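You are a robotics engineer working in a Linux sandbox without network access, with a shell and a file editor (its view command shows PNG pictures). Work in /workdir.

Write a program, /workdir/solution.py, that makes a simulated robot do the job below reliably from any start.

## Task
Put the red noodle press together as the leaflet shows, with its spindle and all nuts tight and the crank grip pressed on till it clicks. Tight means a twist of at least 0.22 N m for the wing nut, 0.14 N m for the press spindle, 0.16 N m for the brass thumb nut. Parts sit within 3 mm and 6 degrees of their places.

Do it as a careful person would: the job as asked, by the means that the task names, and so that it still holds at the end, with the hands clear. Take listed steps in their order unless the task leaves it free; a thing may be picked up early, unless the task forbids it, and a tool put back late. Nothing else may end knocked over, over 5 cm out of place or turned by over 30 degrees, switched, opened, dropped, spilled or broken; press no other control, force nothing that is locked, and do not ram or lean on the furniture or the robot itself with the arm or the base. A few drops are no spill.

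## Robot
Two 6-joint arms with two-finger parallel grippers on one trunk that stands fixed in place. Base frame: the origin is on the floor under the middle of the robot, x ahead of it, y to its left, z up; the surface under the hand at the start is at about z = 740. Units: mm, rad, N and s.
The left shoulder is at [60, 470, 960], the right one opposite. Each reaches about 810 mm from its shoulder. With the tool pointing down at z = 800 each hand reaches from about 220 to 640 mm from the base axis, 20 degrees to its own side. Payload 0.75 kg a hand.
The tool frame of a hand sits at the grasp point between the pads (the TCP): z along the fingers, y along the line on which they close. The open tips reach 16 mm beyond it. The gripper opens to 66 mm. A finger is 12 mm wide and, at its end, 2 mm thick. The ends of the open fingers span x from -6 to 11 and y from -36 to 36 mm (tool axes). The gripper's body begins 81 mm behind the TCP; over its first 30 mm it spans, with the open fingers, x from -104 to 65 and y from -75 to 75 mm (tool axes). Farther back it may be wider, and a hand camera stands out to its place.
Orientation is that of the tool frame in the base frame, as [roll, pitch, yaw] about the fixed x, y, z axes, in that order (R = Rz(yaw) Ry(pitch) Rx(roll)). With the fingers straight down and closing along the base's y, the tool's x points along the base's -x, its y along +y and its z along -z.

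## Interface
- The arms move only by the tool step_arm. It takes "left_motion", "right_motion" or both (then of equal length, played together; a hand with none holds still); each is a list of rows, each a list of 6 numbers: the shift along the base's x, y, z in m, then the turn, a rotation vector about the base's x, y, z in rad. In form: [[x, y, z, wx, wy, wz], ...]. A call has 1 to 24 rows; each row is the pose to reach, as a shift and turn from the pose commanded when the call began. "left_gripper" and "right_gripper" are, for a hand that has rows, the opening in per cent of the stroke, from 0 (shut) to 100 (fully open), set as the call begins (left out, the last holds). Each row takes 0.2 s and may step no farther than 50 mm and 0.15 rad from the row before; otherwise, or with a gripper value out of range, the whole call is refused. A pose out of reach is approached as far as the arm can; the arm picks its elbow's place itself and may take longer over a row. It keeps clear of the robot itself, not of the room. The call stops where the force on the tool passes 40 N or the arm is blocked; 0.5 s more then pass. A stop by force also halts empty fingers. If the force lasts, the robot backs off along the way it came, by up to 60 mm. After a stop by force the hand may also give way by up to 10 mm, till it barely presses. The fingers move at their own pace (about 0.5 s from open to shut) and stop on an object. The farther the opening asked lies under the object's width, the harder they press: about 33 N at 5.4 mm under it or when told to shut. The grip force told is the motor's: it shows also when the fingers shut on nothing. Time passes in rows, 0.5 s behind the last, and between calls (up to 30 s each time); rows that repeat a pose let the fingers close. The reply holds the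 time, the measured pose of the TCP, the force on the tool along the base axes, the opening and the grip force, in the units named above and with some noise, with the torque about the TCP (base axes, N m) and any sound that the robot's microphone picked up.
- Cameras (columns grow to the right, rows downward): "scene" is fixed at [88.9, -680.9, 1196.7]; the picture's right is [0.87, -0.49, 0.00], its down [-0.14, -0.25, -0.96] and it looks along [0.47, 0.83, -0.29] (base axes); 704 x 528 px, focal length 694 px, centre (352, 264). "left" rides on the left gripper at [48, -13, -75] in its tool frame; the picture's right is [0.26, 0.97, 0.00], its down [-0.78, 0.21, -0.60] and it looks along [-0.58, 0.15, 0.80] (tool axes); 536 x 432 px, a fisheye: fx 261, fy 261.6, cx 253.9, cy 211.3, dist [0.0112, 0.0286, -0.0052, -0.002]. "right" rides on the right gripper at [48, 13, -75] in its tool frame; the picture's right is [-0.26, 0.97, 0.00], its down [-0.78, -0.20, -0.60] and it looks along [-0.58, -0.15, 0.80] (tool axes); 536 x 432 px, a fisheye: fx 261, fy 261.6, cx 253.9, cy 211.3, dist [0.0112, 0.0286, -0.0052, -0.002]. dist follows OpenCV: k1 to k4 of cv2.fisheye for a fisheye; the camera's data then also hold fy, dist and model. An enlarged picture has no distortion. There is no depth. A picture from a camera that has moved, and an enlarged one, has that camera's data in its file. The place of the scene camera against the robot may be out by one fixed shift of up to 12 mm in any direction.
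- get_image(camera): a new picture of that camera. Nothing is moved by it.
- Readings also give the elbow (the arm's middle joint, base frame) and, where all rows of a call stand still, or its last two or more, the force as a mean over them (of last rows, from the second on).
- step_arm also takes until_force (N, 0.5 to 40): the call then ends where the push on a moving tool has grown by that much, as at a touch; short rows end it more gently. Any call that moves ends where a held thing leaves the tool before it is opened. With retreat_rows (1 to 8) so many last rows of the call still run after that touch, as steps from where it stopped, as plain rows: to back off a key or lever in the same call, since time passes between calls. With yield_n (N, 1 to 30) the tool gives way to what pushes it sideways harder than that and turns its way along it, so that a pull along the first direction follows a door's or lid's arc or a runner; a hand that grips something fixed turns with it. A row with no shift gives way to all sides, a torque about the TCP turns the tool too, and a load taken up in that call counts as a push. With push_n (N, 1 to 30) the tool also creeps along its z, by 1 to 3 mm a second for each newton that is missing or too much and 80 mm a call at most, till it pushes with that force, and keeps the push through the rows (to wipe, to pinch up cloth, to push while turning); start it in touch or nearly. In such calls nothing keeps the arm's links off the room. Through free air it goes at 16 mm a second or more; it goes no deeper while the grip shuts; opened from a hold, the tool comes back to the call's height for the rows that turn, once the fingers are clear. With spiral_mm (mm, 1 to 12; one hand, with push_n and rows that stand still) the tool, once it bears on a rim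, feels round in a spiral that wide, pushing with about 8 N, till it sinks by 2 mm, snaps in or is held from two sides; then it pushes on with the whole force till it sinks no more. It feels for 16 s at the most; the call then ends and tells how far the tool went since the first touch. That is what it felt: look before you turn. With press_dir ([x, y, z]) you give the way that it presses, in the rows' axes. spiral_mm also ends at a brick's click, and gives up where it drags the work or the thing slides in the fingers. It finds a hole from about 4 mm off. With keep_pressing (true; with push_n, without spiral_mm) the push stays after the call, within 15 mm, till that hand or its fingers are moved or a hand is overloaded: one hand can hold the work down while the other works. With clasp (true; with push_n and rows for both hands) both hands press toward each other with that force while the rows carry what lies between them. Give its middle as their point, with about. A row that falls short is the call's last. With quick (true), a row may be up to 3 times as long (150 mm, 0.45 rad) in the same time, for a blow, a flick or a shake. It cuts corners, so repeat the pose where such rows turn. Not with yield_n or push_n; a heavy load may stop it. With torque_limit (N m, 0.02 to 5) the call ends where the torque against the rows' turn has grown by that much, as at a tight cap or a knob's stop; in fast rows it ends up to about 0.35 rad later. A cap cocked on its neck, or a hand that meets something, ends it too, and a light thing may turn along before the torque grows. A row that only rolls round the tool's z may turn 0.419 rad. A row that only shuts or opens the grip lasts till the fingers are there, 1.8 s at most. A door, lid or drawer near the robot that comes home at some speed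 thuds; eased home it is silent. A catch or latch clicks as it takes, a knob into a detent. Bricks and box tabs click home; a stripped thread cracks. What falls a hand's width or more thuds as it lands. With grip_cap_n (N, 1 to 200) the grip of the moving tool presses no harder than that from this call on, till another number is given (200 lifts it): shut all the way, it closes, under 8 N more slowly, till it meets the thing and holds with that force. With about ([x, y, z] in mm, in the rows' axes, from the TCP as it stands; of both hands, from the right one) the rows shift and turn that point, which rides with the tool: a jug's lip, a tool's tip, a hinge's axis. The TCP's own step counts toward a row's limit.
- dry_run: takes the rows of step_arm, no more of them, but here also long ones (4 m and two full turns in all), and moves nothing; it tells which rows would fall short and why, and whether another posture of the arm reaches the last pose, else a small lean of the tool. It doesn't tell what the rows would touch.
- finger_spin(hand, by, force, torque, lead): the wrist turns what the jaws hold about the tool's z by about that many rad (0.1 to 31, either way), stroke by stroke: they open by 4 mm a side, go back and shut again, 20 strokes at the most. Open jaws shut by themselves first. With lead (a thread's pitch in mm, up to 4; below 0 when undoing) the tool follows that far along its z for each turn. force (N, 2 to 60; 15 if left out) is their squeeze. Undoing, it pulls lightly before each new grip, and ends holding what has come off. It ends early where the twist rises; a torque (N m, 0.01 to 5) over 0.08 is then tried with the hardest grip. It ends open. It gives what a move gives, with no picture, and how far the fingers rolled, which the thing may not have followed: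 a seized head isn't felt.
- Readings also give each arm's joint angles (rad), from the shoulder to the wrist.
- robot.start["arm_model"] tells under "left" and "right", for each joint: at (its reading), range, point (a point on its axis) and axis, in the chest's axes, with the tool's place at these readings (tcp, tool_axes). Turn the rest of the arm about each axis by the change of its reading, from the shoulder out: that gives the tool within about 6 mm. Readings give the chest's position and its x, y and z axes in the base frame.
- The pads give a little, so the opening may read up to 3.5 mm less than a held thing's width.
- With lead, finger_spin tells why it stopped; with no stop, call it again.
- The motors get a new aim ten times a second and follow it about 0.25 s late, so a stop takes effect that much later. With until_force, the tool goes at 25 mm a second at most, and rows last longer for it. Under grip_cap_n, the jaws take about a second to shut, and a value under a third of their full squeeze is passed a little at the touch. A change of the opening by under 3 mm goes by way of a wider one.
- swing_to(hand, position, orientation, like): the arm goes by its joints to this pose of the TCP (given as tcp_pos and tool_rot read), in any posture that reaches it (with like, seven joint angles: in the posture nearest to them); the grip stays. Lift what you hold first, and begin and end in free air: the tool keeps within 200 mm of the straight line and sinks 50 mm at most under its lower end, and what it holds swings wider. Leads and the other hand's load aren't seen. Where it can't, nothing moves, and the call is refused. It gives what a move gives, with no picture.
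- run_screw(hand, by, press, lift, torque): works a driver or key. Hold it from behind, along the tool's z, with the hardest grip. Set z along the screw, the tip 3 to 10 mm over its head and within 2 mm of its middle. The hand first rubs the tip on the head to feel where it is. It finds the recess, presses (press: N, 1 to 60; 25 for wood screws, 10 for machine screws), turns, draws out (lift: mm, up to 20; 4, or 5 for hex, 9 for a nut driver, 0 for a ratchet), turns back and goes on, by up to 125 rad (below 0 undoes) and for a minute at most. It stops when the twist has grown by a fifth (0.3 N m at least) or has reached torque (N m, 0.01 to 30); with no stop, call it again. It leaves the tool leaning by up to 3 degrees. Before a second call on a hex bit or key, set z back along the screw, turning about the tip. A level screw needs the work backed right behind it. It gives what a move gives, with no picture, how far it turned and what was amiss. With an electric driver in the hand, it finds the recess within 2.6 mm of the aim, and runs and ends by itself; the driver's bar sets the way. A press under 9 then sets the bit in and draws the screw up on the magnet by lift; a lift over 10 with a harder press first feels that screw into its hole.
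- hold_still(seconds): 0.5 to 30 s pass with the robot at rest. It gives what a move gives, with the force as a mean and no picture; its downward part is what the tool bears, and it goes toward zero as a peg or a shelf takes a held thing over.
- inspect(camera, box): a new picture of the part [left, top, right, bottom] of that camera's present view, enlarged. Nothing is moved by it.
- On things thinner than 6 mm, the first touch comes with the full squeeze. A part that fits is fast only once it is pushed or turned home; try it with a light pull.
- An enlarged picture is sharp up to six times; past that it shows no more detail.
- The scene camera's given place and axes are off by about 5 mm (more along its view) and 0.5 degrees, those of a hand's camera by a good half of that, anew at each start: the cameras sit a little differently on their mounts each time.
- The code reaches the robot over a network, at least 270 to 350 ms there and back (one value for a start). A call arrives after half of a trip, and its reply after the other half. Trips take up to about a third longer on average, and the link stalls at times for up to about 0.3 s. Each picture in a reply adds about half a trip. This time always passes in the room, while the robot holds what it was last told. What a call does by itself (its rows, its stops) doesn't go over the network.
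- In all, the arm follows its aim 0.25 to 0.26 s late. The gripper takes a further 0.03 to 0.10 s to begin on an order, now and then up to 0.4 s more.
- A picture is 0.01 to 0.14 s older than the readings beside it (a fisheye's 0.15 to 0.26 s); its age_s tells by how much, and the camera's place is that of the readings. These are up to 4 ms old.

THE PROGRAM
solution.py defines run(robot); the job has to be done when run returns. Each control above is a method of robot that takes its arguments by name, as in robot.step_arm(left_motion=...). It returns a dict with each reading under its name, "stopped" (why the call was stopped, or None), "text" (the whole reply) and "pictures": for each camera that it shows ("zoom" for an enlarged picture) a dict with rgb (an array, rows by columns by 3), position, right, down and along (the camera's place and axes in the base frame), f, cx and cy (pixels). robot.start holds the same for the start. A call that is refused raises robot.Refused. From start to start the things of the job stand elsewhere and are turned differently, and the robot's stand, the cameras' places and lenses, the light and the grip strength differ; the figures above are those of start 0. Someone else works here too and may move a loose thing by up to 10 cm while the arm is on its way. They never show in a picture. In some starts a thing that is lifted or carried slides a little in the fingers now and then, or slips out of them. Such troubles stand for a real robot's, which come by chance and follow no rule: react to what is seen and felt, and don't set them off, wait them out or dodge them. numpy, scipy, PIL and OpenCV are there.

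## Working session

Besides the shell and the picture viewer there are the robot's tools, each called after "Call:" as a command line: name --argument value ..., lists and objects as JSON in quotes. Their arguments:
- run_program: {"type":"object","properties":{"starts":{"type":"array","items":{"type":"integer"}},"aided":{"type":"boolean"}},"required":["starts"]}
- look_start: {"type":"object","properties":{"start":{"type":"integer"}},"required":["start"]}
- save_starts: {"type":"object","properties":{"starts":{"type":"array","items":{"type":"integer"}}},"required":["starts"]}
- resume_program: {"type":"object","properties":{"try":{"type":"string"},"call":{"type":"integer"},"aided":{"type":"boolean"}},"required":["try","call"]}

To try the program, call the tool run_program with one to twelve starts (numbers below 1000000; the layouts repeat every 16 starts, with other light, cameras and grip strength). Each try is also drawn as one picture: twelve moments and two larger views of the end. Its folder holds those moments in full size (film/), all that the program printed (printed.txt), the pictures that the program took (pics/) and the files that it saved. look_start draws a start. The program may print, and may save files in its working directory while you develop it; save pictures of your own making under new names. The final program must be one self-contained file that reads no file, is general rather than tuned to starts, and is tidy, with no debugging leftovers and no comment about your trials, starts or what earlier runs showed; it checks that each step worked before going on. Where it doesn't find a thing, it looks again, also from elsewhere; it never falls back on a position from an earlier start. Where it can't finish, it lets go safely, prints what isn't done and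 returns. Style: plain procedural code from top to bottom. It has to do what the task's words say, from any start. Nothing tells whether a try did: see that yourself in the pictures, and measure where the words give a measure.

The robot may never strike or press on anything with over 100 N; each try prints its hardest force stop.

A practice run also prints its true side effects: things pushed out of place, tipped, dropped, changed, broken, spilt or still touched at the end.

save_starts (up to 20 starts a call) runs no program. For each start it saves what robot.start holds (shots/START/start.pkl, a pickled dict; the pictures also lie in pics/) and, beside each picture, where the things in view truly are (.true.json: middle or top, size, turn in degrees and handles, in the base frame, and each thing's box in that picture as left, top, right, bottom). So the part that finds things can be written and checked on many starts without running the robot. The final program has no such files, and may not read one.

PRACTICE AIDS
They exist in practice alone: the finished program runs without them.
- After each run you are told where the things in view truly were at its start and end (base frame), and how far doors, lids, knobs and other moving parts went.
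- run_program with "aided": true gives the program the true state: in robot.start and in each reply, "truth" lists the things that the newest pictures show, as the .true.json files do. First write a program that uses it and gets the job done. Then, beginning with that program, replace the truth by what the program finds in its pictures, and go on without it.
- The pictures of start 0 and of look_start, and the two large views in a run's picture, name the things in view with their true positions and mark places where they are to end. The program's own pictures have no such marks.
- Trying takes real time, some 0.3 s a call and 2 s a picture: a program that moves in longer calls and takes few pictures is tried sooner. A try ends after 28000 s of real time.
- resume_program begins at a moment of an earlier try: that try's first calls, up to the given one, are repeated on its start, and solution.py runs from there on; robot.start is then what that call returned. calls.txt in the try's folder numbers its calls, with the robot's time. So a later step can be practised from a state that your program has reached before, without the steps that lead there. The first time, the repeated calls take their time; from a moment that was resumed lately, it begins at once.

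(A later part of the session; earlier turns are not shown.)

```bash
cd /workdir; cat src/f_move.py src/g_look.py
```

```text
# ---------------------------------------------------------------- moving
# An arm's true joints are its readings plus fixed offsets, which are found from pictures.
# Its soft motors are aimed past the goal by their sag and, in the way they turn, their friction.

FRICTION = np.array([0.0053, 0.011, 0.009, 0.0025, 0.003, 0.004])
SOFTNESS = np.array([0, 0.033, 0.035, 0.12, 0.07, 0.27]) / 1000
HAND_WEIGHT = 4.5


class Setback(Exception):
    """A step didn't work out; the text tells what was seen or felt."""


def sag(arm, joints, middle=(-12, 0, -125)):
    """How far the joints give under the hand's weight, or under as much at another point of the tool."""
    frames = links(arm, joints)
    weight = frames[-1][..., :3, :] @ (*middle, 1)
    return SOFTNESS * np.stack([(np.cross(weight - pose[..., :3, 3], -UP) * pose[..., :3, axis]).sum(-1)
                                for pose, axis in zip(frames, JOINT_AXES)], -1)


def take_readings(job, reply):
    for hand, arm in job["arms"].items():
        read = np.array(reply[hand + "_joint angles"])[[0, 1, 3, 4, 5, 6]] * arm["signs"]
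        pose = frame(reply[hand + "_tcp_pos"], Rotation.from_euler("xyz", reply[hand + "_tool_rot"]).as_rotvec())
        finer = joints_for(arm, pose)
        arm["read"] = finer if abs(finer - read).max() < 0.02 else read
        arm["opening"] = reply[hand + "_gripper_width"]
        arm["force"], arm["moment"] = np.array(reply[hand + "_force"]), np.array(reply[hand + "_moment"])
    job["heard"] += str(reply.get("heard", ""))
    return reply


def joints_now(arm):
    return arm["read"] + arm["offsets"]


def tool_now(arm):
    return tool_at(arm, joints_now(arm))


def forget_aim(arm):
    """After a stop the motors' aim is only roughly known; the next free move tells it better."""
    arm["aim"] = arm["read"] - sag(arm, arm["read"])
    arm["drag"], arm["drift"], arm["trust"] = np.zeros(6), np.zeros(6), 0.15


def drive(job, arm, path, opening=None, wait=0, since=None, push=0.0, **options):
    """Run through the true joints of the path, a row each, after wait rows for the fingers to move.

    In touch with something the arm lags behind, so since gives the goal of the move before,
    and push the force (N) with which the fingertips are to bear down, for each row or for all.
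    """
    path, job["last arm"] = np.reshape(path, (-1, 6)), arm
    aims, before = [arm["aim"]] * wait, joints_now(arm) if since is None else since
    for joints, force in zip(path, np.broadcast_to(push, len(path))):
        arm["drag"] = np.clip(arm["drag"] + (joints - before) / 0.0016, -1, 1)
        give = sag(arm, joints) - sag(arm, joints, TIP) * force / HAND_WEIGHT
        aims.append(joints - arm["offsets"] - give + FRICTION * arm["drag"] - arm["drift"])
        before = joints
    if opening is not None:
        options[arm["hand"] + "_gripper"] = float(np.clip(100 * opening / STROKE, 0, 100))
    rows, most = [], 2.9 if options.get("quick") else 0.97
    for start, end in zip([arm["aim"]] + aims, aims):
        a, b = tool_at(arm, start), tool_at(arm, end)
        count = int(max(length((b - a)[:3, 3]) / 48, length(rotation_vector(b @ inverse(a))) / 0.147) / most) + 1
        rows += [start + (end - start) * (k + 1) / count for k in range(count)]
    while rows:
        origin, batch, rows = tool_at(arm, arm["aim"]), rows[:24], rows[24:]
        motion = [np.r_[(pose - origin)[:3, 3] / 1000, rotation_vector(pose @ inverse(origin))].tolist()
                  for pose in tool_at(arm, np.array(batch))]
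        reply = take_readings(job, job["robot"].step_arm(**{arm["hand"] + "_motion": motion}, **options))
        arm["aim"] = batch[-1]
        if "as far as the arm can" in reply["text"]:
            reply["stopped"] = reply["stopped"] or "out of reach"
        if reply["stopped"]:
            forget_aim(arm)
            return reply
    if since is None and len(path):
        surprise = arm["read"] - sag(arm, arm["read"]) - arm["aim"] + FRICTION * arm["drag"] - arm["drift"]
        arm["drift"] += surprise - arm["trust"] * np.clip(surprise, -0.01, 0.01)
        arm["trust"] = min(arm["trust"] + 0.25, 0.65)
    return reply


def go(job, arm, path, opening=None, **options):
    """Drive a path on which nothing should stop the hand."""
    reply = drive(job, arm, path, opening, **options)
    if reply["stopped"]:
        raise Setback("the %s hand was stopped: %s" % (arm["hand"], reply["stopped"]))


def straight(arm, start, end, step=12.0):
    """The joints along the straight way between two poses of the tool, the start left out."""
    shift, turn = (end - start)[:3, 3], rotation_vector(end @ inverse(start))
    count = int(max(length(shift), 250 * length(turn)) / step) + 1
    return joints_for(arm, np.array([about(start[:3, 3], shift * k / count, turn * k / count) @ start
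                                     for k in range(1, count + 1)]))


def sweep(arm, start, end, step):
    """Evenly spaced joints from start to end, so that the tool goes about step mm between them."""
    poses = tool_at(arm, np.linspace(start, end, 9))
    travel = max(max(length((b - a)[:3, 3]), 310 * length(rotation_vector(b @ inverse(a))))
                 for a, b in zip(poses, poses[1:]))
    count = int(max(8 * travel, 150 * abs(end - start).max()) / step) + 1
    return np.linspace(start, end, count + 1)[1:]


def glide(job, arm, pose, step=12.0, **options):
    go(job, arm, straight(arm, tool_now(arm), pose, step), **options)


def settle(job, arm, pose, within, point=(0, 0, 8), tries=6):
    """Go to the pose in free air and nudge till the given point of the tool is that near; returns its miss."""
    for attempt in range(tries):
        glide(job, arm, pose, 8.0)
        miss = length((carry(tool_now(arm), point) - carry(pose, point)) * (1, 1, 0.6))
        if miss < within + 0.1 * attempt:
            break
    return miss


def clear_chain(job, arm, stops, opening, tolls):
    """The shortest chain of clear legs from the first of the stops to the second, or None.

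    Each leg tried gets a toll: 1 if it has ample room, 1.6 if it is tight, and 0 if it is barred.
    """
    bodies = bodies_of(job)
    room = clearance(job, arm, stops, opening, bodies, arm["load"])
    costs = length((stops[:, None] - stops) * (500, 450, 350, 120, 200, 100)) + 60
    costs[2:][room[2:] < min(7, room[:2].min())] = 0
    for leg, toll in tolls.items():
        costs[leg] *= toll
    for _ in range(250):
        way, previous = dijkstra(costs, indices=0, return_predecessors=True)
        if np.isinf(way[1]):
            break
        chain = [1]
        while chain[0]:
            chain.insert(0, previous[chain[0]])
        legs = [leg for leg in zip(chain, chain[1:]) if leg not in tolls]
        if not legs:
            return stops[chain]
        for a, b in legs:
            path = sweep(arm, stops[a], stops[b], 10)
            gone, along = 10 * np.arange(1, len(path) + 1), clearance(job, arm, path, opening, bodies, arm["load"])
            ample, tight = (np.all(along > np.minimum(np.minimum(room[a] + rise * gone, room[b] + rise * (gone[-1] - gone))
                                                      - 2.5, most)) for rise, most in ((0.1, 18), (0.025, 11)))
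            tolls[a, b] = 1 if ample else 1.6 * tight
            costs[a, b] *= tolls[a, b]
    return None


def route(job, arm, goal, opening):
    """Waypoints in joints from here to the goal that keep clear of everything known."""
    stops = [joints_now(arm), goal]
    ends, poses = tool_at(arm, np.array(stops)), []
    for pose in ends:
        inward, back = (arm["shoulder"] - pose[:3, 3]) * (1, 1, 0), -pose[:3, 2] * (1, 1, 0)
        poses += [shifted(pose, shift) for shift in (
            40 * UP, 125 * UP, 80 * UP - 40 * pose[:3, 2], 30 * UP - 90 * pose[:3, 2], 120 * back, (-70, 0, 0), (-120, 0, 30),
            (-170, 0, 90), 160 * UP + 0.1 * inward, 280 * UP + 0.25 * inward, 60 * UP + 0.25 * inward)]
    poses += [shifted(heading(0, 0.3), (x, y * arm["shoulder"][1], 1080)) for x in (220, 330) for y in (0.2, 0.7)]
    chance, tolls = job["chance"], {}
    for spread in (30, 50, 80, 120, 0):
        stops += [joints for joints in joints_for(arm, np.array(poses)) if in_range(joints)]
        chain = clear_chain(job, arm, np.array(stops), opening, tolls)
        if chain is not None:
            return chain
        poses = [about(pose[:3, 3], spread * chance.normal((-0.5, 0, 0.7), 0.8), spread * chance.normal(0, 0.003, 3)) @ pose
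                 for pose in ends for _ in range(25)]
    raise Setback("there is no clear way for the hand")


def travel(job, arm, pose, opening=None):
    """Take the tool to the pose by a clear way, the slower the less room there is, with the other arm out of it."""
    if length((pose - rest_pose(arm))[:3, 3]) > 1:
        park(job, other_arm(job, arm))
    widest = max(arm["opening"], opening or 0)
    stops = route(job, arm, joints_for(arm, pose), widest)
    path = np.concatenate([stops[:1]] + [sweep(arm, a, b, 4.0) for a, b in zip(stops, stops[1:])])
    pace = np.clip(1.5 * clearance(job, arm, path, widest, bodies_of(job), arm["load"]), 12, 24 if arm["load"] else 36)
    rows = np.cumsum(4.0 / pace) - 4.0 / pace[0]
    marks = np.r_[np.arange(1, rows[-1] - 0.6), np.maximum(rows[-1] - (0.3, 0.05, 0), 0)]
    go(job, arm, np.stack([np.interp(marks, rows, joint) for joint in path.T], 1), opening)


def park(job, arm):
    if length((tool_now(arm) - rest_pose(arm))[:3, 3]) > 40:
        travel(job, arm, rest_pose(arm))


def start_job(robot):
    job = {"robot": robot, "arms": {}, "things": {}, "fitted": [], "cleared": [], "misses": [], "headroom": 180,
           "heard": "", "chance": np.random.default_rng(0)}
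    for hand in HANDS:
        job["arms"][hand] = {
            "hand": hand, "signs": np.array([-1, 1, 1, -1, 1, -1]) if hand == "left" else np.ones(6),
            "shoulder": np.add(robot.start["arm_model"][hand]["point"][1], robot.start["chest position"]).round(),
            "offsets": np.zeros(6), "mount": np.eye(4), "sightings": [], "finger sightings": [], "load": None}
    take_readings(job, robot.start)
    for hand, arm in job["arms"].items():
        arm["lens"] = inverse(tool_at(arm, arm["read"])) @ prepare(robot.start["pictures"][hand])["pose"]
        arm["optics"] = {key: value for key, value in robot.start["pictures"][hand].items() if key != "rgb"}
        forget_aim(arm)
        arm["trust"] = 0.65
    return job


# ---------------------------------------------------------------- looking

def camera_now(arm):
    return {**arm["optics"], "pose": tool_now(arm) @ arm["mount"] @ arm["lens"]}


def place_view(arm, view):
    """Give a hand camera's view its true pose, as far as the arm is calibrated by now."""
    tool = tool_at(arm, view["read"] + arm["offsets"]) @ arm["mount"]
    view["pose"] = tool @ inverse(tool_at(arm, view["read"])) @ view["told"]
    view["fingers"] = [(fingers(view["opening"]), tool_at(arm, view["read"] + arm["offsets"]))]
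    return view


def photograph(job, arm, points=None, border=12):
    """A view from the hand's camera, enlarged to the given points if these lie close enough together."""
    if points is not None:
        pixels = np.clip(project(camera_now(arm), points), 0, (536, 432))
        middle, half = (pixels.max(0) + pixels.min(0)) / 2, np.maximum(np.ptp(pixels, axis=0) / 2 + border, 40)
    if points is None or half.max() > 175:
        picture = job["robot"].get_image(camera=arm["hand"])["pictures"][arm["hand"]]
    else:
        window = np.clip(np.r_[middle - half, middle + half], 0, (536, 432, 536, 432))
        picture = job["robot"].inspect(camera=arm["hand"], box=[int(v) for v in window])["pictures"]["zoom"]
    view = prepare(picture)
    view.update(hand=arm["hand"], read=arm["read"], opening=arm["opening"], told=view["pose"])
    return place_view(arm, view)


def ball_points(middle, radius):
    return middle + radius * np.r_[np.eye(3), -np.eye(3)]


def viewpoint(job, arm, target, distance, elevation, swing=0.0, roll=0.0):
    """The pose of the tool that comes nearest to seeing the target from the wished side, above the fingertips."""
    radial = np.arctan2(*(target - arm["shoulder"])[1::-1])
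    changes = np.stack(np.meshgrid(np.arange(-4, 5) * 0.15, np.arange(-4, 4) * 0.1, np.arange(4) * 0.15), -1).reshape(-1, 3)
    turns = heading(radial + swing + changes[:, 0], np.pi / 2 - elevation - changes[:, 1] - 0.3) @ turning(2, roll)
    sight = turns[:, :3, :3] @ ((-0.2, 0.22 * np.sign(arm["lens"][1, 3]), 0.95) if arm["load"] else (-0.3, 0, 0.95))
    poses = shifted(turns, target - sight * distance * (1 + changes[:, 2:]) - turns[:, :3, :3] @ arm["lens"][:3, 3])
    joints = joints_for(arm, poses)
    costs = np.where(in_range(joints), (changes ** 2) @ (1, 2, 2) + 0.3 * strain(joints), np.inf)
    for index in np.argsort(costs)[:80]:
        if (np.isfinite(costs[index]) and poses[index, 2, 3] > TABLE + job["headroom"]
                and clearance(job, arm, joints[index], STROKE, bodies_of(job), arm["load"], 32) > 30):
            return poses[index]
    return None


def view_from(job, arm, target, distance, elevation, swing=0.0, roll=0.0, spread=0.5):
    """Go to such a viewpoint and take in what lies within the spread (rad) of the target."""
    pose = viewpoint(job, arm, target, distance, elevation, swing, roll)
    if pose is None:
        return None
    travel(job, arm, pose, None if arm["load"] else STROKE)
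    view = photograph(job, arm, ball_points(target, spread * length(target - camera_now(arm)["pose"][:3, 3])), 0)
    if arm["load"]:
        view["fingers"].append((SHAPES[kind_of(arm["load"][0])], tool_now(arm) @ arm["load"][1]))
    return view


def calibrate(job):
    """Find the stand's place, the joints' offsets and the cameras' seats that best explain all sightings."""
    stand = job["things"]["stand"]
    spreads = np.r_[15, 15, 0.1, np.tile([0.03] * 3 + [0.08] * 3 + [4] * 3 + [0.005] * 3, 2)]
    start = job.setdefault("calibration", np.zeros(27))
    guess = job.setdefault("stand guess", stand)

    def apply(values):
        values = values * spreads
        job["things"]["stand"] = upright(*(guess[:2, 3] + values[:2]), TABLE, yaw_of(guess) + values[2])
        for arm, own in zip(job["arms"].values(), values[3:].reshape(2, 12)):
            arm["offsets"], arm["mount"] = own[:6], about(arm["lens"][:3, 3], own[6:9], own[9:])

    def misfit(values):
        apply(values)
        gaps = [values]
        for arm in job["arms"].values():
            for seen, weights in arm["finger sightings"]:
                gap = arm["mount"] @ seen
                gaps.append(weights @ np.r_[carry(gap, TIP) - TIP, rotation_vector(gap)])
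            for read, seen, weights in arm["sightings"]:
                gap = tool_at(arm, read + arm["offsets"]) @ arm["mount"] @ seen @ inverse(job["things"]["stand"])
                pivot = tool_at(arm, read)[:3, 3]
                gaps.append(weights @ np.r_[carry(gap, pivot) - pivot, rotation_vector(gap)])
        return np.concatenate(gaps)

    job["calibration"] = least_squares(misfit, start, loss="soft_l1", f_scale=2, ftol=1e-4).x
    apply(job["calibration"])


def weights_for(covariance, slack):
    return np.linalg.inv(np.linalg.cholesky(covariance + np.diag(np.repeat(slack, 3)) ** 2))


def sight_fingers(job, arm):
    """Find the fingertips in the hand's own camera, which tells how that sits on the hand."""
    view = photograph(job, arm, carry(tool_now(arm), finger_corners(arm["opening"], 16).reshape(-1, 3)), 45)
    view["pose"] = inverse(tool_at(arm, view["read"])) @ view["told"]
    freedom = np.diag([5] * 3 + [0.005] * 3)
    motion, share, spread = locate(view, [(fingertips(arm["opening"]), np.eye(4))], TIP, freedom, tries=8)
    if share > 0.65:
        arm["finger sightings"].append((motion, weights_for(spread, (0.3, 0.01))))
        calibrate(job)


def sight_stand(job, arm, view):
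    """Find the stand in a hand camera's view and let that improve the calibration."""
    doubt = (1.0, 0.4, 0.25)[min(len(arm["sightings"]), 2)]
    pivot, stand = tool_at(arm, view["read"])[:3, 3], job["things"]["stand"]
    for scale in (doubt, 1.3):
        motion, share, spread = locate(view, [(SHAPES["stand"], stand)], pivot,
                                       scale * np.diag([12, 12, 9, 0.06, 0.06, 0.06]), view["fingers"], 8)
        if share > 0.52:
            tool = tool_at(arm, view["read"] + arm["offsets"]) @ arm["mount"]
            arm["sightings"].append((view["read"], inverse(tool) @ motion @ stand, weights_for(spread, (0.4, 0.002))))
            calibrate(job)
            return True
    return False
```

```bash
cd /workdir; cat src/h_survey.py
```

```text
# ---------------------------------------------------------------- finding things on the table

def table_grid(x0, x1, y0, y1, step):
    return np.stack(np.meshgrid(np.arange(x0, x1, step), np.arange(y0, y1, step), TABLE), -1).reshape(-1, 3)


def in_sight(view, points, screens):
    pixels = project(view, points)
    seen = np.all((pixels > 10) & (pixels < np.array(view["tone"].shape[1::-1]) - 10), axis=1)
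    seen[seen] = ~hidden(view["pose"][:3, 3], points[seen], view.get("fingers", []) + screens)
    return seen


def middle_of(body):
    return UP * body["bounds"].mean(0)


def radius_of(body):
    return length(np.concatenate(body["edges"])[:, :2]).max()


def table_scores(view, body, spots, turn, screens):
    """How well the body, so turned and moved to each of the spots, agrees with the view; NaN where unseen."""
    scores = np.full(len(spots), np.nan)
    cells = np.unique(spots[:, :2] // 120 @ (1, 100), return_inverse=True)[1]
    seen = in_sight(view, spots + carry(turn, middle_of(body)), screens)
    for cell in np.unique(cells[seen]):
        chosen = seen & (cells == cell)
        centre = spots[chosen].mean(0)
        points, tangents = visible_edges(view, [(body, shifted(turn, centre))], count=45)
        if len(points) > 10:
            pixels = project(view, points + (spots[chosen] - centre)[:, None])
            shrink = int(np.clip(3.0 * view["f"] / length(centre - view["pose"][:3, 3]), 2, 8))
            scores[chosen] = edge_scores(view, pixels, image_normals(view, points, tangents)[1], shrink)
    return scores


def find_stand(job):
    """Find the stand roughly from the scene camera."""
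    view = prepare(job["robot"].start["pictures"]["scene"])
    spots = table_grid(300, 760, -400, 450, 5.0)
    trials = []
    for yaw in np.arange(-30, 31, 6) * DEG:
        scores = np.nan_to_num(table_scores(view, SHAPES["stand"], spots, turning(2, yaw), []))
        trials.append((scores.max(), upright(*spots[scores.argmax()], yaw)))
    results = []
    for _, pose in sorted(trials, key=lambda trial: -trial[0])[:4]:
        motion, share, _ = locate(view, [(SHAPES["stand"], pose)], pose[:3, 3], np.diag([6, 6, 6, 0.01, 0.01, 0.05]))
        results.append((share, motion @ pose))
    share, pose = max(results, key=lambda result: result[0])
    job["things"]["stand"] = upright(*pose[:2, 3], TABLE, yaw_of(pose))
    return share


def lying(kind, yaws):
    """The poses of a fallen part over the origin, with its top toward the yaws."""
    middle, height, rise = FALLEN[kind]
    return turning(2, yaws) @ frame(height * UP, (0, np.pi / 2 - rise, 0)) @ frame(-middle * UP, np.pi / 2 * UP)


def likely_poses(views, body, turns, spots, screens, count):
    """The spots, each with one of the turns, where the views agree best with the body."""
    scores = np.array([[table_scores(view, body, spots, turn, screens) for view in views] for turn in turns])
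    scores = np.nansum(scores, 1) / (np.isfinite(scores).sum(1) + 0.7)
    best, found = scores.max(0), []
    while len(found) < count and best.max() > 0.17:
        index = best.argmax()
        found.append(shifted(turns[scores[:, index].argmax()], spots[index]))
        best[length(spots - spots[index]) < 20] = 0
    return found


def best_yaw(views, body, pose, period, others=()):
    """The pose turned about its own axis so that the body agrees best with the views."""
    poses = pose @ turning(2, np.arange(0, period, min(5 / radius_of(body), period / 6)))
    scores = np.zeros(len(poses))
    for view in views:
        shrink = int(np.clip(2.0 * view["f"] / length(pose[:3, 3] - view["pose"][:3, 3]), 2, 10))
        for index, trial in enumerate(poses):
            points, tangents = visible_edges(view, [(body, trial)], list(others) + view.get("fingers", []), 150)
            if len(points) > 10:
                scores[index] += edge_scores(view, *image_normals(view, points, tangents), shrink)
    return poses[scores.argmax()]


def tint(view, body, pose, screens):
    """The thing's brightness and colour against the table round it, as logarithms."""
    reach = radius_of(body) + 2 * middle_of(body)[2] + 10
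    spots = table_grid(-reach, reach, -reach, reach, reach / 25) + pose[:3, 3] * (1, 1, 0)
    spots = spots[in_sight(view, spots, screens)]
    covered = hidden(view["pose"][:3, 3], spots, [(body, pose)])
    if not 3 < covered.sum() < len(spots):
        return np.zeros(3)
    column, row = project(view, spots).round().astype(int).T
    red, green, blue = np.log(view["tone"][row, column]).T
    colours = np.c_[green, red - green, blue - green]
    return np.median(colours[covered], 0) - np.median(colours[~covered], 0)


def best_marked(views, mark, poses):
    """That one of the poses in which the views best show a small mark of the thing."""
    shares = [sum(fit(view, [(mark, trial)], trial[:3, 3], np.diag([0.7] * 3 + [0] * 3)[:3], view["fingers"], (4, 3))[1]
                  for view in views) for trial in poses]
    return poses[np.argmax(shares)]


def best_views(views, kind, pose, screens):
    marks = carry(pose, np.concatenate(CORES[kind]["edges"])[::12, :3])
    seen = np.array([in_sight(view, marks, screens).mean() for view in views])
    detail = np.array([view["f"] / length((pose - view["pose"])[:3, 3]) for view in views])
    worth = (seen > 0.55) * (detail > 0.68) * seen ** 3 * detail
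    return [views[index] for index in np.argsort(worth)[::-1][:3] if worth[index] > 0.3 * max(worth)]


def judge(views, kind, pose, pivot, freedom, screens):
    """Fit the thing in each view; returns how well its edges and colour fit, and its mean pose."""
    shares, tints, changes = [], [], []
    for view in views:
        widest = int(7 * view["f"] / length(pivot - view["pose"][:3, 3]))
        reaches = (widest, 9, 5, 3) if widest > 12 else (9, 5, 3)
        motion, share, _ = fit(view, [(SHAPES[kind], pose)], pivot, freedom, screens + view["fingers"], reaches)
        shares.append(share)
        tints.append(tint(view, SHAPES[kind], motion @ pose, screens))
        changes.append(np.r_[(carry(motion, pivot) - pivot) * (1, 1, 0), rotation_vector(motion)])
    stain = length((np.mean(tints, 0) - TINTS[kind]) * (0.3, 1, 1)) if kind in TINTS else 0
    return ((np.mean(shares) + max(shares)) / 2 - max(stain - 0.13, 0),
            about(pivot, *np.split(np.average(changes, 0, np.array(shares) ** 4 + 1e-9), 2)) @ pose)


def examine(views, kind, pose, screens):
    """Fit the whole thing in the nearest views; returns how well it fits there, and its pose."""
    views, freedom = best_views(views, kind, pose, screens), np.diag([2.5, 2.5, 1.5, 0, 0, 0.08])[[0, 1, 2, 5]]
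    if not views:
        return 0.0, pose
    if standing(pose):
        if kind in PERIODS:
            pose = best_yaw(views[:2], SHAPES[kind], pose, PERIODS[kind] / (4 if kind == "wheel" else 1), screens)
        quality, pose = judge(views, kind, pose, pose[:3, 3], freedom, screens)
        return quality, best_marked(views, PIN, pose @ turning(2, AZIMUTHS[::9])) if kind == "wheel" else pose
    pivot, results = carry(pose, FALLEN[kind][0] * UP), []
    freedom = np.r_[freedom, [np.r_[0, 0, 0, pose[:3, 2] * 0.25 * (kind in PERIODS)]]]
    for end in (0, np.pi):
        _, trial = judge(views, kind, about(pivot, turn=end * UP) @ pose, pivot, freedom, screens)
        results.append(judge(views, kind, trial, pivot, freedom, screens))
    quality, pose = max(results, key=lambda result: result[0])
    return quality, best_marked(views, DOUGH, [result[1] for result in results]) if kind == "barrel" else pose


def candidates(job, kind, views, spots, fallen, count):
    """(quality, pose) for the likeliest places of such a thing among the free spots."""
    screens = press_bodies(job)
    spots = spots[distance_to(bodies_of(job), spots + 4 * UP) > 7]
    turns = turning(2, np.arange(0, 90, 18 if kind == "block" else 90) * DEG)
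    poses = likely_poses(views, CORES[kind], turns, spots, screens, count) if kind != "spindle" else []
    if kind == "spindle" and "block" in job["things"]:
        poses = [shifted(job["things"]["block"], 4 * UP)]
    if fallen and kind in FALLEN:
        turns = lying(kind, np.arange(0, np.pi * (1 if kind in ("barrel", "piston") else 2), min(9 / FALLEN[kind][0], 0.35)))
        poses += likely_poses(views, SHAPES[kind], turns, spots, screens, min(count, 5))
    return [examine(views, kind, pose, screens) for pose in poses]


def look_round(job, arm, spot, distance=330, spread=0.5):
    """Views of a spot on the table from up to three sides."""
    views = [view_from(job, arm, spot * (1, 1, 0) + TABLE * UP, distance, elevation, swing, spread=spread)
             for elevation, swing in ((1.2, 0.0), (0.95, 0.6), (0.95, -0.6))]
    return [view for view in views if view]


def look_closer(job, kind, quality, pose, fallen):
    """Judge a doubtful candidate anew in enlarged views; returns its quality and pose."""
    spot = carry(pose, middle_of(SHAPES[kind]))
    for arm in sorted(job["arms"].values(), key=lambda arm: length(arm["shoulder"] - spot) - 100 * (arm is job["last arm"])):
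        views = look_round(job, arm, spot, 280, 0.38 if kind in ("sieve", "cross head", "spindle") else 0.3)
        if views:
            near = table_grid(spot[0] - 24, spot[0] + 25, spot[1] - 24, spot[1] + 25, 3.0)
            results = [examine(views, kind, pose, press_bodies(job))] + candidates(job, kind, views, near, fallen, 2)
            closer, pose = max(results, key=lambda result: result[0])
            return max(closer, (quality + closer) / 2), pose
    return quality, pose


def search(job, names, views, spots, fallen=False, closer=False):
    """Look for these things, all of one kind, among the free spots; those found are entered in the job."""
    kind, names, looks = kind_of(names[0]), list(names), len(names) + 2
    results = [(quality - 0.1 * sum(missed == kind and length((place - pose)[:3, 3]) < 12 for missed, place in job["misses"])
                + 0.15 * (kind == "spindle" and standing(pose)), pose)
               for quality, pose in candidates(job, kind, views, spots, fallen, 4 + 3 * len(names))]
    for quality, pose in sorted(results, key=lambda result: -result[0]):
        middle = carry(pose, middle_of(SHAPES[kind]))
        if not names or not looks or quality < 0.3 or distance_to(bodies_of(job), middle[None])[0] < 5:
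            continue
        if closer and (not standing(pose) or (quality < 0.54 and kind != "spindle")):
            (quality, pose), looks = look_closer(job, kind, quality, pose, fallen), looks - 1
            job["misses"] += [(kind, pose)] * int(quality <= 0.45)
        if quality > 0.45:
            job["things"][names.pop(0)] = pose


def work_area(job):
    x, y = job["things"]["stand"][:2, 3]
    return table_grid(x - 310, x + 170, y - 345, y + 290, 4.0)


def missing(job, kind):
    names = [name for name in PARTS + ("block",) if kind_of(name) == kind]
    held = [arm["load"][0] for arm in job["arms"].values() if arm["load"]]
    return [name for name in names if name not in job["things"] and name not in held]


def search_missing(job, views, fallen=None):
    """Search the views for all that is missing; one kind may have fallen over."""
    for kind in sorted(SEARCH_ORDER, key=lambda kind: kind == fallen):
        if missing(job, kind) and (kind != "spindle" or kind == fallen):
            search(job, missing(job, kind), views, work_area(job), kind == fallen, True)
    if fallen != "spindle" and missing(job, "spindle") and "block" in job["things"]:
        job["things"]["spindle"] = shifted(job["things"]["block"], 4 * UP)


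def look_over(job, arm, elevation=1.2, swing=0.0):
    """Views of this arm's side of the table."""
    side = np.sign(arm["shoulder"][1])
    targets = carry(job["things"]["stand"], ((50, side * 165 - 20, 0), (-150, side * 200 - 20, 0), (-130, side * 50, 0)))
    views = [view_from(job, arm, target, 400, elevation, side * swing) for target in targets]
    return [view for view in views if view]


def look_behind(job, arm, elevation=0.95):
    side = np.sign(arm["shoulder"][1])
    view = view_from(job, arm, carry(job["things"]["stand"], (105, 0, 0)), 300, elevation, -side * 0.7, spread=0.42)
    return [view] if view else []


def survey(job):
    """Calibrate both arms against the stand and find the parts and what stands near them."""
    if find_stand(job) < 0.5:
        raise Setback("the stand isn't in the scene camera's view")
    views = []
    for arm in job["arms"].values():
        side = np.sign(arm["shoulder"][1])
        for distance, elevation, swing, roll in ((420, 0.8, 0, 0), (330, 0.55, 0.6, 0.3), (330, 0.7, -0.6, -0.3),
                                                 (340, 1.0, 0.2, -0.3), (380, 0.6, -0.2, 0.3)):
            if len(arm["sightings"]) < 3 or not arm["finger sightings"]:
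                view = view_from(job, arm, carry(job["things"]["stand"], (0, 0, 90)), distance, elevation,
                                 side * swing, side * roll, 0.45)
                if not arm["finger sightings"]:
                    sight_fingers(job, arm)
                views += [view] if view and sight_stand(job, arm, place_view(arm, view)) else []
        if not arm["sightings"]:
            raise Setback("the %s hand's camera doesn't show the stand" % arm["hand"])
        views += look_over(job, arm)
    views = [place_view(job["arms"][view["hand"]], view) for view in views]
    search_missing(job, views)
    spots = work_area(job)
    search(job, ["tub %d" % number for number in range(4)], views, spots[spots[:, 1] < spots[0, 1] + 80])
    search_again(job, PARTS)


def search_again(job, wanted, fallen=None):
    """Look from other sides till the wanted parts are found."""
    job["headroom"] = 180
    for elevation, swing in ((1.05, 0.6), (1.0, -0.5), (0.8, 0.2)):
        for arm in job["arms"].values():
            if any(name in missing(job, kind_of(name)) for name in wanted):
                search_missing(job, look_behind(job, arm, elevation - 0.1) + look_over(job, arm, elevation, swing), fallen)
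    job["headroom"] = 40


def find_again(job, name):
    """Search anew for a part that has moved or fallen, and for other loose things that have left their places."""
    known, views, job["headroom"] = dict(job["things"]), [], 180
    for arm in sorted(job["arms"].values(), key=lambda arm: arm is not job["last arm"]):
        if name in known and not views:
            views += look_round(job, arm, known[name][:3, 3])
        views += look_over(job, arm, 1.15, job["chance"].uniform(-0.3, 0.5))
    job["things"].pop(name, None)
    for other in PARTS[len(job["fitted"]):] + ("block",):
        if other in job["things"] and other != "spindle" and best_views(views, kind_of(other), known[other], press_bodies(job)):
            if examine(views, kind_of(other), known[other], press_bodies(job))[0] < 0.3:
                del job["things"][other]
    if "block" not in job["things"] and "spindle" not in job["fitted"]:
        job["things"].pop("spindle", None)
    search_missing(job, views, kind_of(name))
    for other in sorted(set(known) - {name}):
        job["things"].setdefault(other, known[other])
    search_again(job, [name], kind_of(name))
```

```bash
cd /workdir; cat src/i_plan.py src/m_job.py
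```

```text
# ---------------------------------------------------------------- choosing grips
# A grip is an azimuth in the part's frame and a tilt of the fingers from straight down.

AZIMUTHS = np.arange(36) * 10 * DEG
TILTS = np.array([0, 10, 20, 28, 35, 42, 48, 55, 63]) * DEG
# Where the fingertips' lowest corner goes, the width held, the opening before, and the handiest tilt.
GRIPS = {
    "sieve": ((-68, 0, 3), 13.6, 32, 0.3),
    "die": ((0, 0, 18.3), 41.6, 56, 0.55),
    "ring": ((0, 0, 1.2), 54, 66, 0.5),
    "barrel": ((0, 0, 45), 52, 66, 0.7),
    "piston": ((0, 0, 23), 42, 56, 0.6),
    "cross head": ((0, 0, 3), 30, 46, 0.5),
    "wing nut": ((0, 0, 2.5), 16, 30, 0.6),
    "spindle": ((0, 0, 85), 28, 44, 0.8),
    "wheel": ((0, 0, 11.5), 26, 40, 0.65),
    "thumb nut": ((0, 0, 7), 27, 41, 0.7),
    "crank grip": ((0, 0, 13), 16, 30, 0.7),
}
# The grips that a part's shape allows, and the turns of it that its seat allows, in steps of the azimuths.
GRIP_SIDES = {"sieve": [0, 18], "cross head": [9, 27], "wing nut": [34, 35, 0, 1, 2, 16, 17, 18, 19, 20]}
SEAT_TURNS = {"sieve": [0], "cross head": [0, 18], "wheel": [0, 9, 18, 27]}
# Tilts and pinches that serve only to move a part out of an awkward place, or to stand it up.
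ANY_TILTS = np.r_[-140:-60:10, -63, -55, -48, -42, -35, -28, -20, -10, TILTS / DEG, 70:141:10] * DEG
PINCHES = {
    "sieve": [((x, 0, 3), 13.6, 32, [0, 18]) for x in (-80, -50)],
    "cross head": [((0, y, 3), 30, 46, [9, 27]) for y in (-35, 35)],
    "wing nut": [((0, 0, 11), 38, 54, [8, 9, 10, 26, 27, 28])],
    "wheel": [((-41.5 * np.cos(a), -41.5 * np.sin(a), 2), 7, 22, [(side + 9) % 36, (side + 27) % 36])
              for side, a in enumerate(AZIMUTHS) if side % 9 in (3, 6)],
}


def main_pinch(kind):
    return GRIPS[kind][:3] + (GRIP_SIDES.get(kind, list(range(36))),)


def grip_pose(spot, azimuth, tilt):
    """The tool's pose in the part's frame, with the pads over the spot."""
    turn, side = heading(azimuth, tilt), np.where(tilt < 0, -1, 1)
    beyond = 5 * np.sin(tilt) - 5.6 * side * np.cos(tilt)
    ahead = np.stack(np.broadcast_arrays(beyond * np.cos(azimuth), beyond * np.sin(azimuth), 0), -1)
    return shifted(turn, spot + ahead - turn[..., :3, :3] @ TIP - 5.6 * side[..., None] * turn[..., :3, 0])


def drawn_back(poses, share=1.0):
    """The tool, drawn back from a grip so that its camera has the part in full view."""
    return shifted(poses, share * (15 * UP - 45 * poses[..., :3, 2]))


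def way_costs(job, arm, ways, opening, bodies, costs=0.0):
    """Add what it costs to go through each list of poses: infinity where the arm can't or would touch something."""
    joints = joints_for(arm, np.stack(ways))
    able = in_range(joints).all(0) & (abs(np.diff(joints, axis=0)).max((0, -1), initial=0) < 1.2) & np.isfinite(costs)
    room = np.where(able, 24.0, 0)
    for stop in joints:
        able = room > 2
        if able.any():
            room[able] = np.minimum(room[able], clearance(job, arm, stop[able], opening, bodies))
    return np.maximum(costs, np.where(room > 2, strain(joints).max(0) + 6 / np.maximum(room - 1, 1), np.inf))


def lift_for(name):
    return 58 if name == "spindle" else max(30, SEATS[name][2] + 10)


def table_costs(job, arm, name, pose, pinch, tilts=TILTS):
    """The cost of each grip (azimuth, tilt) for taking the part up from this pose, or putting it down there."""
    (spot, width, opening, sides), others = pinch, bodies_of(job, [name])
    grips = pose @ grip_pose(spot, AZIMUTHS[sides, None], tilts)
    costs = np.full((36, len(tilts)), np.inf)
    costs[sides] = np.where((abs(grips[..., 2, 1]) < 0.2) & (grips[..., 2, 2] < -0.4), 0, np.inf)
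    costs[sides] = way_costs(job, arm, [drawn_back(grips, share) for share in (0, 0.3, 0.6, 1)], opening,
                             others + [(SHAPES[kind_of(name)], pose)], costs[sides])
    costs[sides] = way_costs(job, arm, [shifted(grips, lift_for(name) * UP)], width, others, costs[sides])
    return costs


def seat_of(job, name):
    """The part's pose on the finished press, before any turn about its own axis."""
    mate, spot, _ = SEATS[name]
    pose = job["things"][mate]
    return upright(*carry(pose, spot), yaw_of(pose))


def stroke_room(costs, most):
    """For each azimuth, by how many steps the hand can turn clockwise from there."""
    able = np.isfinite(costs)
    return np.cumprod([np.roll(able, steps, 0) for steps in range(most + 1)], 0).sum(0) - 1


def seat_costs(job, arm, name):
    """The cost of each grip, told in the seat's frame, for bringing the part to its seat and leaving it there."""
    kind, bodies, width = kind_of(name), bodies_of(job, [name]), GRIPS[kind_of(name)][1]
    grips = seat_of(job, name) @ grip_pose(GRIPS[kind][0], AZIMUTHS[:, None], TILTS)
    above = shifted(grips, (26 if name == "sieve" else SEATS[name][2] + 12) * UP)
    sight = (above[..., None, :3, :] @ np.array([(x, 0, z, 1) for x in (0, 30) for z in (-30, -45, -60, -75)])[..., None])
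    costs = np.where(distance_to(bodies, sight[..., 0], 20.0).min(-1) > 14, 0, np.inf)
    costs = way_costs(job, arm, [grips, drawn_back(grips, 0.5), drawn_back(grips)], min(width + 9, STROKE), bodies, costs)
    if kind in THREADS:
        costs = costs + 0.25 * (10 - stroke_room(costs, 10))
    back = above[..., :3, 0] * (1, 1, 0)
    back /= length(back)[..., None]
    swept = rim_of(kind, seat_of(job, name)) + (above - grips)[0, 0, :3, 3] + np.multiply.outer((20, 45), back[:, :1])
    blocked = (distance_to(bodies, swept, 9.0).min((0, 2)) < 4) | (name == "sieve")
    costs = np.min([way_costs(job, arm, [shifted(above, far * way) for far in (0, 20, 45, 80)], width, bodies, start)
                    for way, start in ((-job["things"]["stand"][:3, 0], costs),
                                       (back, np.where(blocked[:, None], np.inf, costs)))], 0)
    return costs + 1.5 * (TILTS - GRIPS[kind][3]) ** 2


def best_match(taking, leaving, turns):
    """The cheapest (cost, azimuth's index, tilt's index, turn) that both takes a part up and leaves it, so turned."""
    totals = np.stack([taking + np.roll(leaving, -turn, 0) for turn in turns], -1)
    side, tilt, turn = np.unravel_index(totals.argmin(), totals.shape)
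    return totals.min(), side, tilt, AZIMUTHS[turns[turn]]


def free_places(job, name, fallen=False):
    """Poses among the parts on the table in which this one can be put down for a moment, the roomiest first."""
    kind, stand, others = kind_of(name), job["things"]["stand"], bodies_of(job, [name])
    if name == "spindle" and not fallen:
        return [shifted(job["things"]["block"], 4 * UP)]
    spots = table_grid(-240, -80, -190, 200, 20.0) - TABLE * UP
    spots = carry(stand, spots[(abs(spots[:, 1]) > 100) | (name == "sieve" or "sieve" in job["fitted"])])
    room = np.min([distance_to(others, spots + z * UP) for z in (5, 60)], 0)
    liking, places = np.minimum(room, 80) - 0.05 * length(spots - spots.mean(0)), []
    yaws = np.array([-40, 40, 0, -80, 80]) * DEG if kind in GRIP_SIDES else np.zeros(1)
    turns = lying(kind, AZIMUTHS[::4]) if fallen else turning(2, yaws - np.pi / 2 * (kind == "cross head"))
    for _ in range(14):
        spot = spots[liking.argmax()]
        liking[length(spots - spot) < 45] = -np.inf
        for pose in shifted(turns, spot):
            rim = rim_of(kind, pose)
            if distance_to(others, rim).min() > 12 and carry(inverse(stand), rim)[:, 0].min() > -280:
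                places.append(pose)
    return places


def spare_place(job, arm):
    """The handiest free pose on the table for the held part, gripped as it is."""
    name, held = arm["load"]
    kind = kind_of(name)
    for fallen in (False, True)[:1 + (kind in FALLEN)]:
        places = np.reshape(free_places(job, name, fallen), (-1, 1, 4, 4))
        poses = (places @ turning(2, AZIMUTHS[table_turns(kind)])).reshape(-1, 4, 4)
        grips = poses @ inverse(held)
        costs = way_costs(job, arm, [grips, drawn_back(grips), shifted(grips, lift_for(name) * UP)], arm["pinch"][2],
                          bodies_of(job), np.where(abs(grips[:, 2, 1]) < 0.25, 0, np.inf))
        if np.isfinite(costs).any():
            return poses[costs.argmin()]
    raise Setback("there is no place to put the %s down" % kind)


def cheapest(moves):
    return min(moves + [{"cost": np.inf}], key=lambda move: move["cost"])


def table_turns(kind):
    """The turns, in steps of the azimuths, by which a part may be put down otherwise than planned."""
    return [0] if kind == "sieve" else [0, 18] if kind in GRIP_SIDES else list(range(36))


def best_move(job, name, start, end, pinch, tilts, turns, leaving=None):
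    """The cheapest way to move the part between two poses with one grip."""
    moves = []
    for hand, arm in job["arms"].items():
        taking = table_costs(job, arm, name, start, pinch, tilts)
        if np.isfinite(taking).any():
            cost, side, tilt, turn = best_match(
                taking, leaving[hand] if leaving else table_costs(job, arm, name, end, pinch, tilts) + 0.5 * abs(tilts), turns)
            moves.append({"cost": cost, "name": name, "arm": arm, "pinch": pinch, "pose": end @ turning(2, turn),
                          "grip": grip_pose(pinch[0], AZIMUTHS[side], tilts[tilt]), "final": bool(leaving)})
    return cheapest(moves)


def aside_move(job, name):
    """The cheapest move that puts a part down in a free place: upright, or else lying so that it can be stood up."""
    kind, pose = kind_of(name), job["things"][name]
    stops = free_places(job, name)[:12]

    def move_between(start, ends):
        return cheapest([best_move(job, name, start, end, pinch, TILTS if standing(pose) else ANY_TILTS, table_turns(kind))
                         for end in ends for pinch in [main_pinch(kind)] + PINCHES.get(kind, [])])

    best = move_between(pose, stops)
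    if best["cost"] > 6 and not standing(pose):
        for stop in free_places(job, name, True)[:45]:
            move = move_between(pose, [stop])
            if move["cost"] + 3 < best["cost"]:
                best = cheapest([best, {**move, "cost": move["cost"] + move_between(stop, stops[:2])["cost"]}])
            if best["cost"] < 6:
                break
    return best


def plan_move(job, name):
    """The next move toward the part's seat: straight there, or to a place where a better grip can be had."""
    kind, pose, seat = kind_of(name), job["things"][name], seat_of(job, name)
    if not standing(pose):
        return aside_move(job, name)
    leaving = {hand: seat_costs(job, arm, name) for hand, arm in job["arms"].items()}
    stops, onward = free_places(job, name), {}

    def to_seat(start):
        return best_move(job, name, start, seat, main_pinch(kind), TILTS, SEAT_TURNS.get(kind, range(36)), leaving)

    best = to_seat(pose)
    for pinch, tilts in [(main_pinch(kind), TILTS)] + [(pinch, ANY_TILTS) for pinch in [main_pinch(kind)] + PINCHES.get(kind, [])]:
        least = min(table_costs(job, arm, name, pose, pinch, tilts).min() for arm in job["arms"].values())
        least += np.min(list(leaving.values())) + 3
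        for index, stop in enumerate(stops):
            if best["cost"] <= least:
                break
            if index not in onward:
                onward[index] = to_seat(stop)["cost"] + 1.5
            if onward[index] < best["cost"]:
                move = best_move(job, name, pose, stop, pinch, tilts, table_turns(kind))
                best = cheapest([best, {**move, "cost": move["cost"] + onward[index]}])
        if best["cost"] < 9:
            break
    return best


# ---------------------------------------------------------------- the job

def carrier(job):
    return next((arm for arm in job["arms"].values() if arm["load"]), None)


def near_seat(job, name):
    gap = (job["things"].get(name, np.eye(4)) - seat_of(job, name))[:3, 3]
    return length(gap[:2]) < 12 and -15 < gap[2] < SEATS[name][2] + 25


def take_next(job, name):
    """Take up the part, or whatever has to be moved first; the spindle rakes for later parts before it is fitted."""
    for other in [name] + list(PARTS[-3:]) * (name == "spindle"):
        job["move"] = {"name": other}
        if other not in job["things"]:
            raise Setback("the %s isn't found" % kind_of(other))
        if job["cleared"].count(other) < 6 and not ready(job, other) and make_room(job, other):
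            job["cleared"].append(other)
            return
    job["move"], move = {"name": name}, plan_move(job, name)
    if np.isinf(move["cost"]):
        raise Setback("no grip can bring the %s to its seat" % kind_of(name))
    take(job, move)


def bring(job, name):
    """Take the part up, by way of a handier place if need be; returns the arm and the pose to give it."""
    for _ in range(12):
        if not carrier(job):
            take_next(job, name)
        if job["move"]["final"]:
            return carrier(job), job["move"]["pose"]
        put_down(job, carrier(job), job["move"]["pose"])
    raise Setback("the %s can't be brought into a good grip" % kind_of(name))


def add_part(job, name):
    """Do what is left to do for this part, and check that it sits as it should."""
    kind = kind_of(name)
    if not (near_seat(job, name) and (kind in THREADS or seated(job, name))):
        arm, seat = bring(job, name)
        job["heard"] = ""
        goal = slide_in(job, arm, seat) if name == "sieve" else fit_part(job, arm, seat)
        if name == "crank grip":
            press_on(job, arm, goal)
        if kind in THREADS:
            start_thread(job, arm, goal)
        else:
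            let_go(job, arm)
    if kind in THREADS:
        screw_down(job, job["last arm"], name)
    if not sight_seated(job, job["last arm"], name):
        raise Setback("the %s isn't seen in its seat" % kind)
    if not seated(job, name):
        raise Setback("the %s isn't home" % kind)
    pose, seat, play = job["things"][name], seat_of(job, name)[:3, 3], 1.9 if name == "barrel" else 0.6
    job["things"][name] = upright(*(seat + np.clip(pose[:3, 3] - seat, -play, play) * (1, 1, 0)), yaw_of(pose))


def back_off(job, arm):
    if clearance(job, arm, joints_now(arm), arm["opening"], bodies_of(job), arm["load"]) < 10:
        draw_back(job, arm)


def look_at_seat(job, name):
    """Look from two sides whether the part is on the press."""
    spot = job["things"][name][:3, 3]
    for arm in (job["last arm"], other_arm(job, job["last arm"])):
        pose = viewpoint(job, arm, spot, 170, job["chance"].uniform(0.35, 0.65), job["chance"].uniform(-0.4, 0.4))
        if pose is not None:
            travel(job, arm, pose, STROKE)
            if sight_seated(job, arm, name):
                return True
    return False


def recover(job, repeated):
    """After a setback, free the hands and make sure where the part is that they dealt with."""
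    name, arm = job["move"]["name"], carrier(job)
    if arm and holding(arm):
        back_off(job, arm)
        if repeated:
            job["move"].update(pose=spare_place(job, arm), final=False)
        return
    if arm:
        job["things"][name], arm["load"] = tool_now(arm) @ arm["load"][1], None
    for arm in job["arms"].values():
        if arm["opening"] < min(GRIPS[kind_of(name)][1] + 7, 60):
            drive(job, arm, [], min(stroke_opening(kind_of(name)), STROKE), wait=1)
        back_off(job, arm)
    if name != PARTS[len(job["fitted"])] or not near_seat(job, name):
        find_again(job, name)
    elif not look_at_seat(job, name):
        left = job["things"][name]
        find_again(job, name)
        job["things"].setdefault(name, left)


def assemble(job):
    survey(job)
    for name in PARTS[len(job["fitted"]):]:
        for attempt in range(9):
            try:
                if attempt:
                    recover(job, attempt % 3 == 2)
                add_part(job, name)
                break
            except Setback as setback:
                print("%s: %s" % (name, setback))
        else:
            return
        job["fitted"].append(name)


def clear_hands(job):
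    """Set down whatever is still held and take both hands away."""
    for arm in sorted(job["arms"].values(), key=lambda arm: arm is not carrier(job)):
        for _ in range(3):
            try:
                if arm["load"] and holding(arm):
                    put_down(job, arm, spare_place(job, arm))
                drive(job, arm, [], max(arm["opening"], 45), wait=1)
                back_off(job, arm)
                park(job, arm)
                break
            except Setback as setback:
                print(setback)


def run(robot):
    job = start_job(robot)
    try:
        assemble(job)
    except Setback as setback:
        print(setback)
    clear_hands(job)
    left = [name for name in PARTS if name not in job["fitted"]]
    print("Not done: " + ", ".join(left) if left else "The noodle press is put together.")
```

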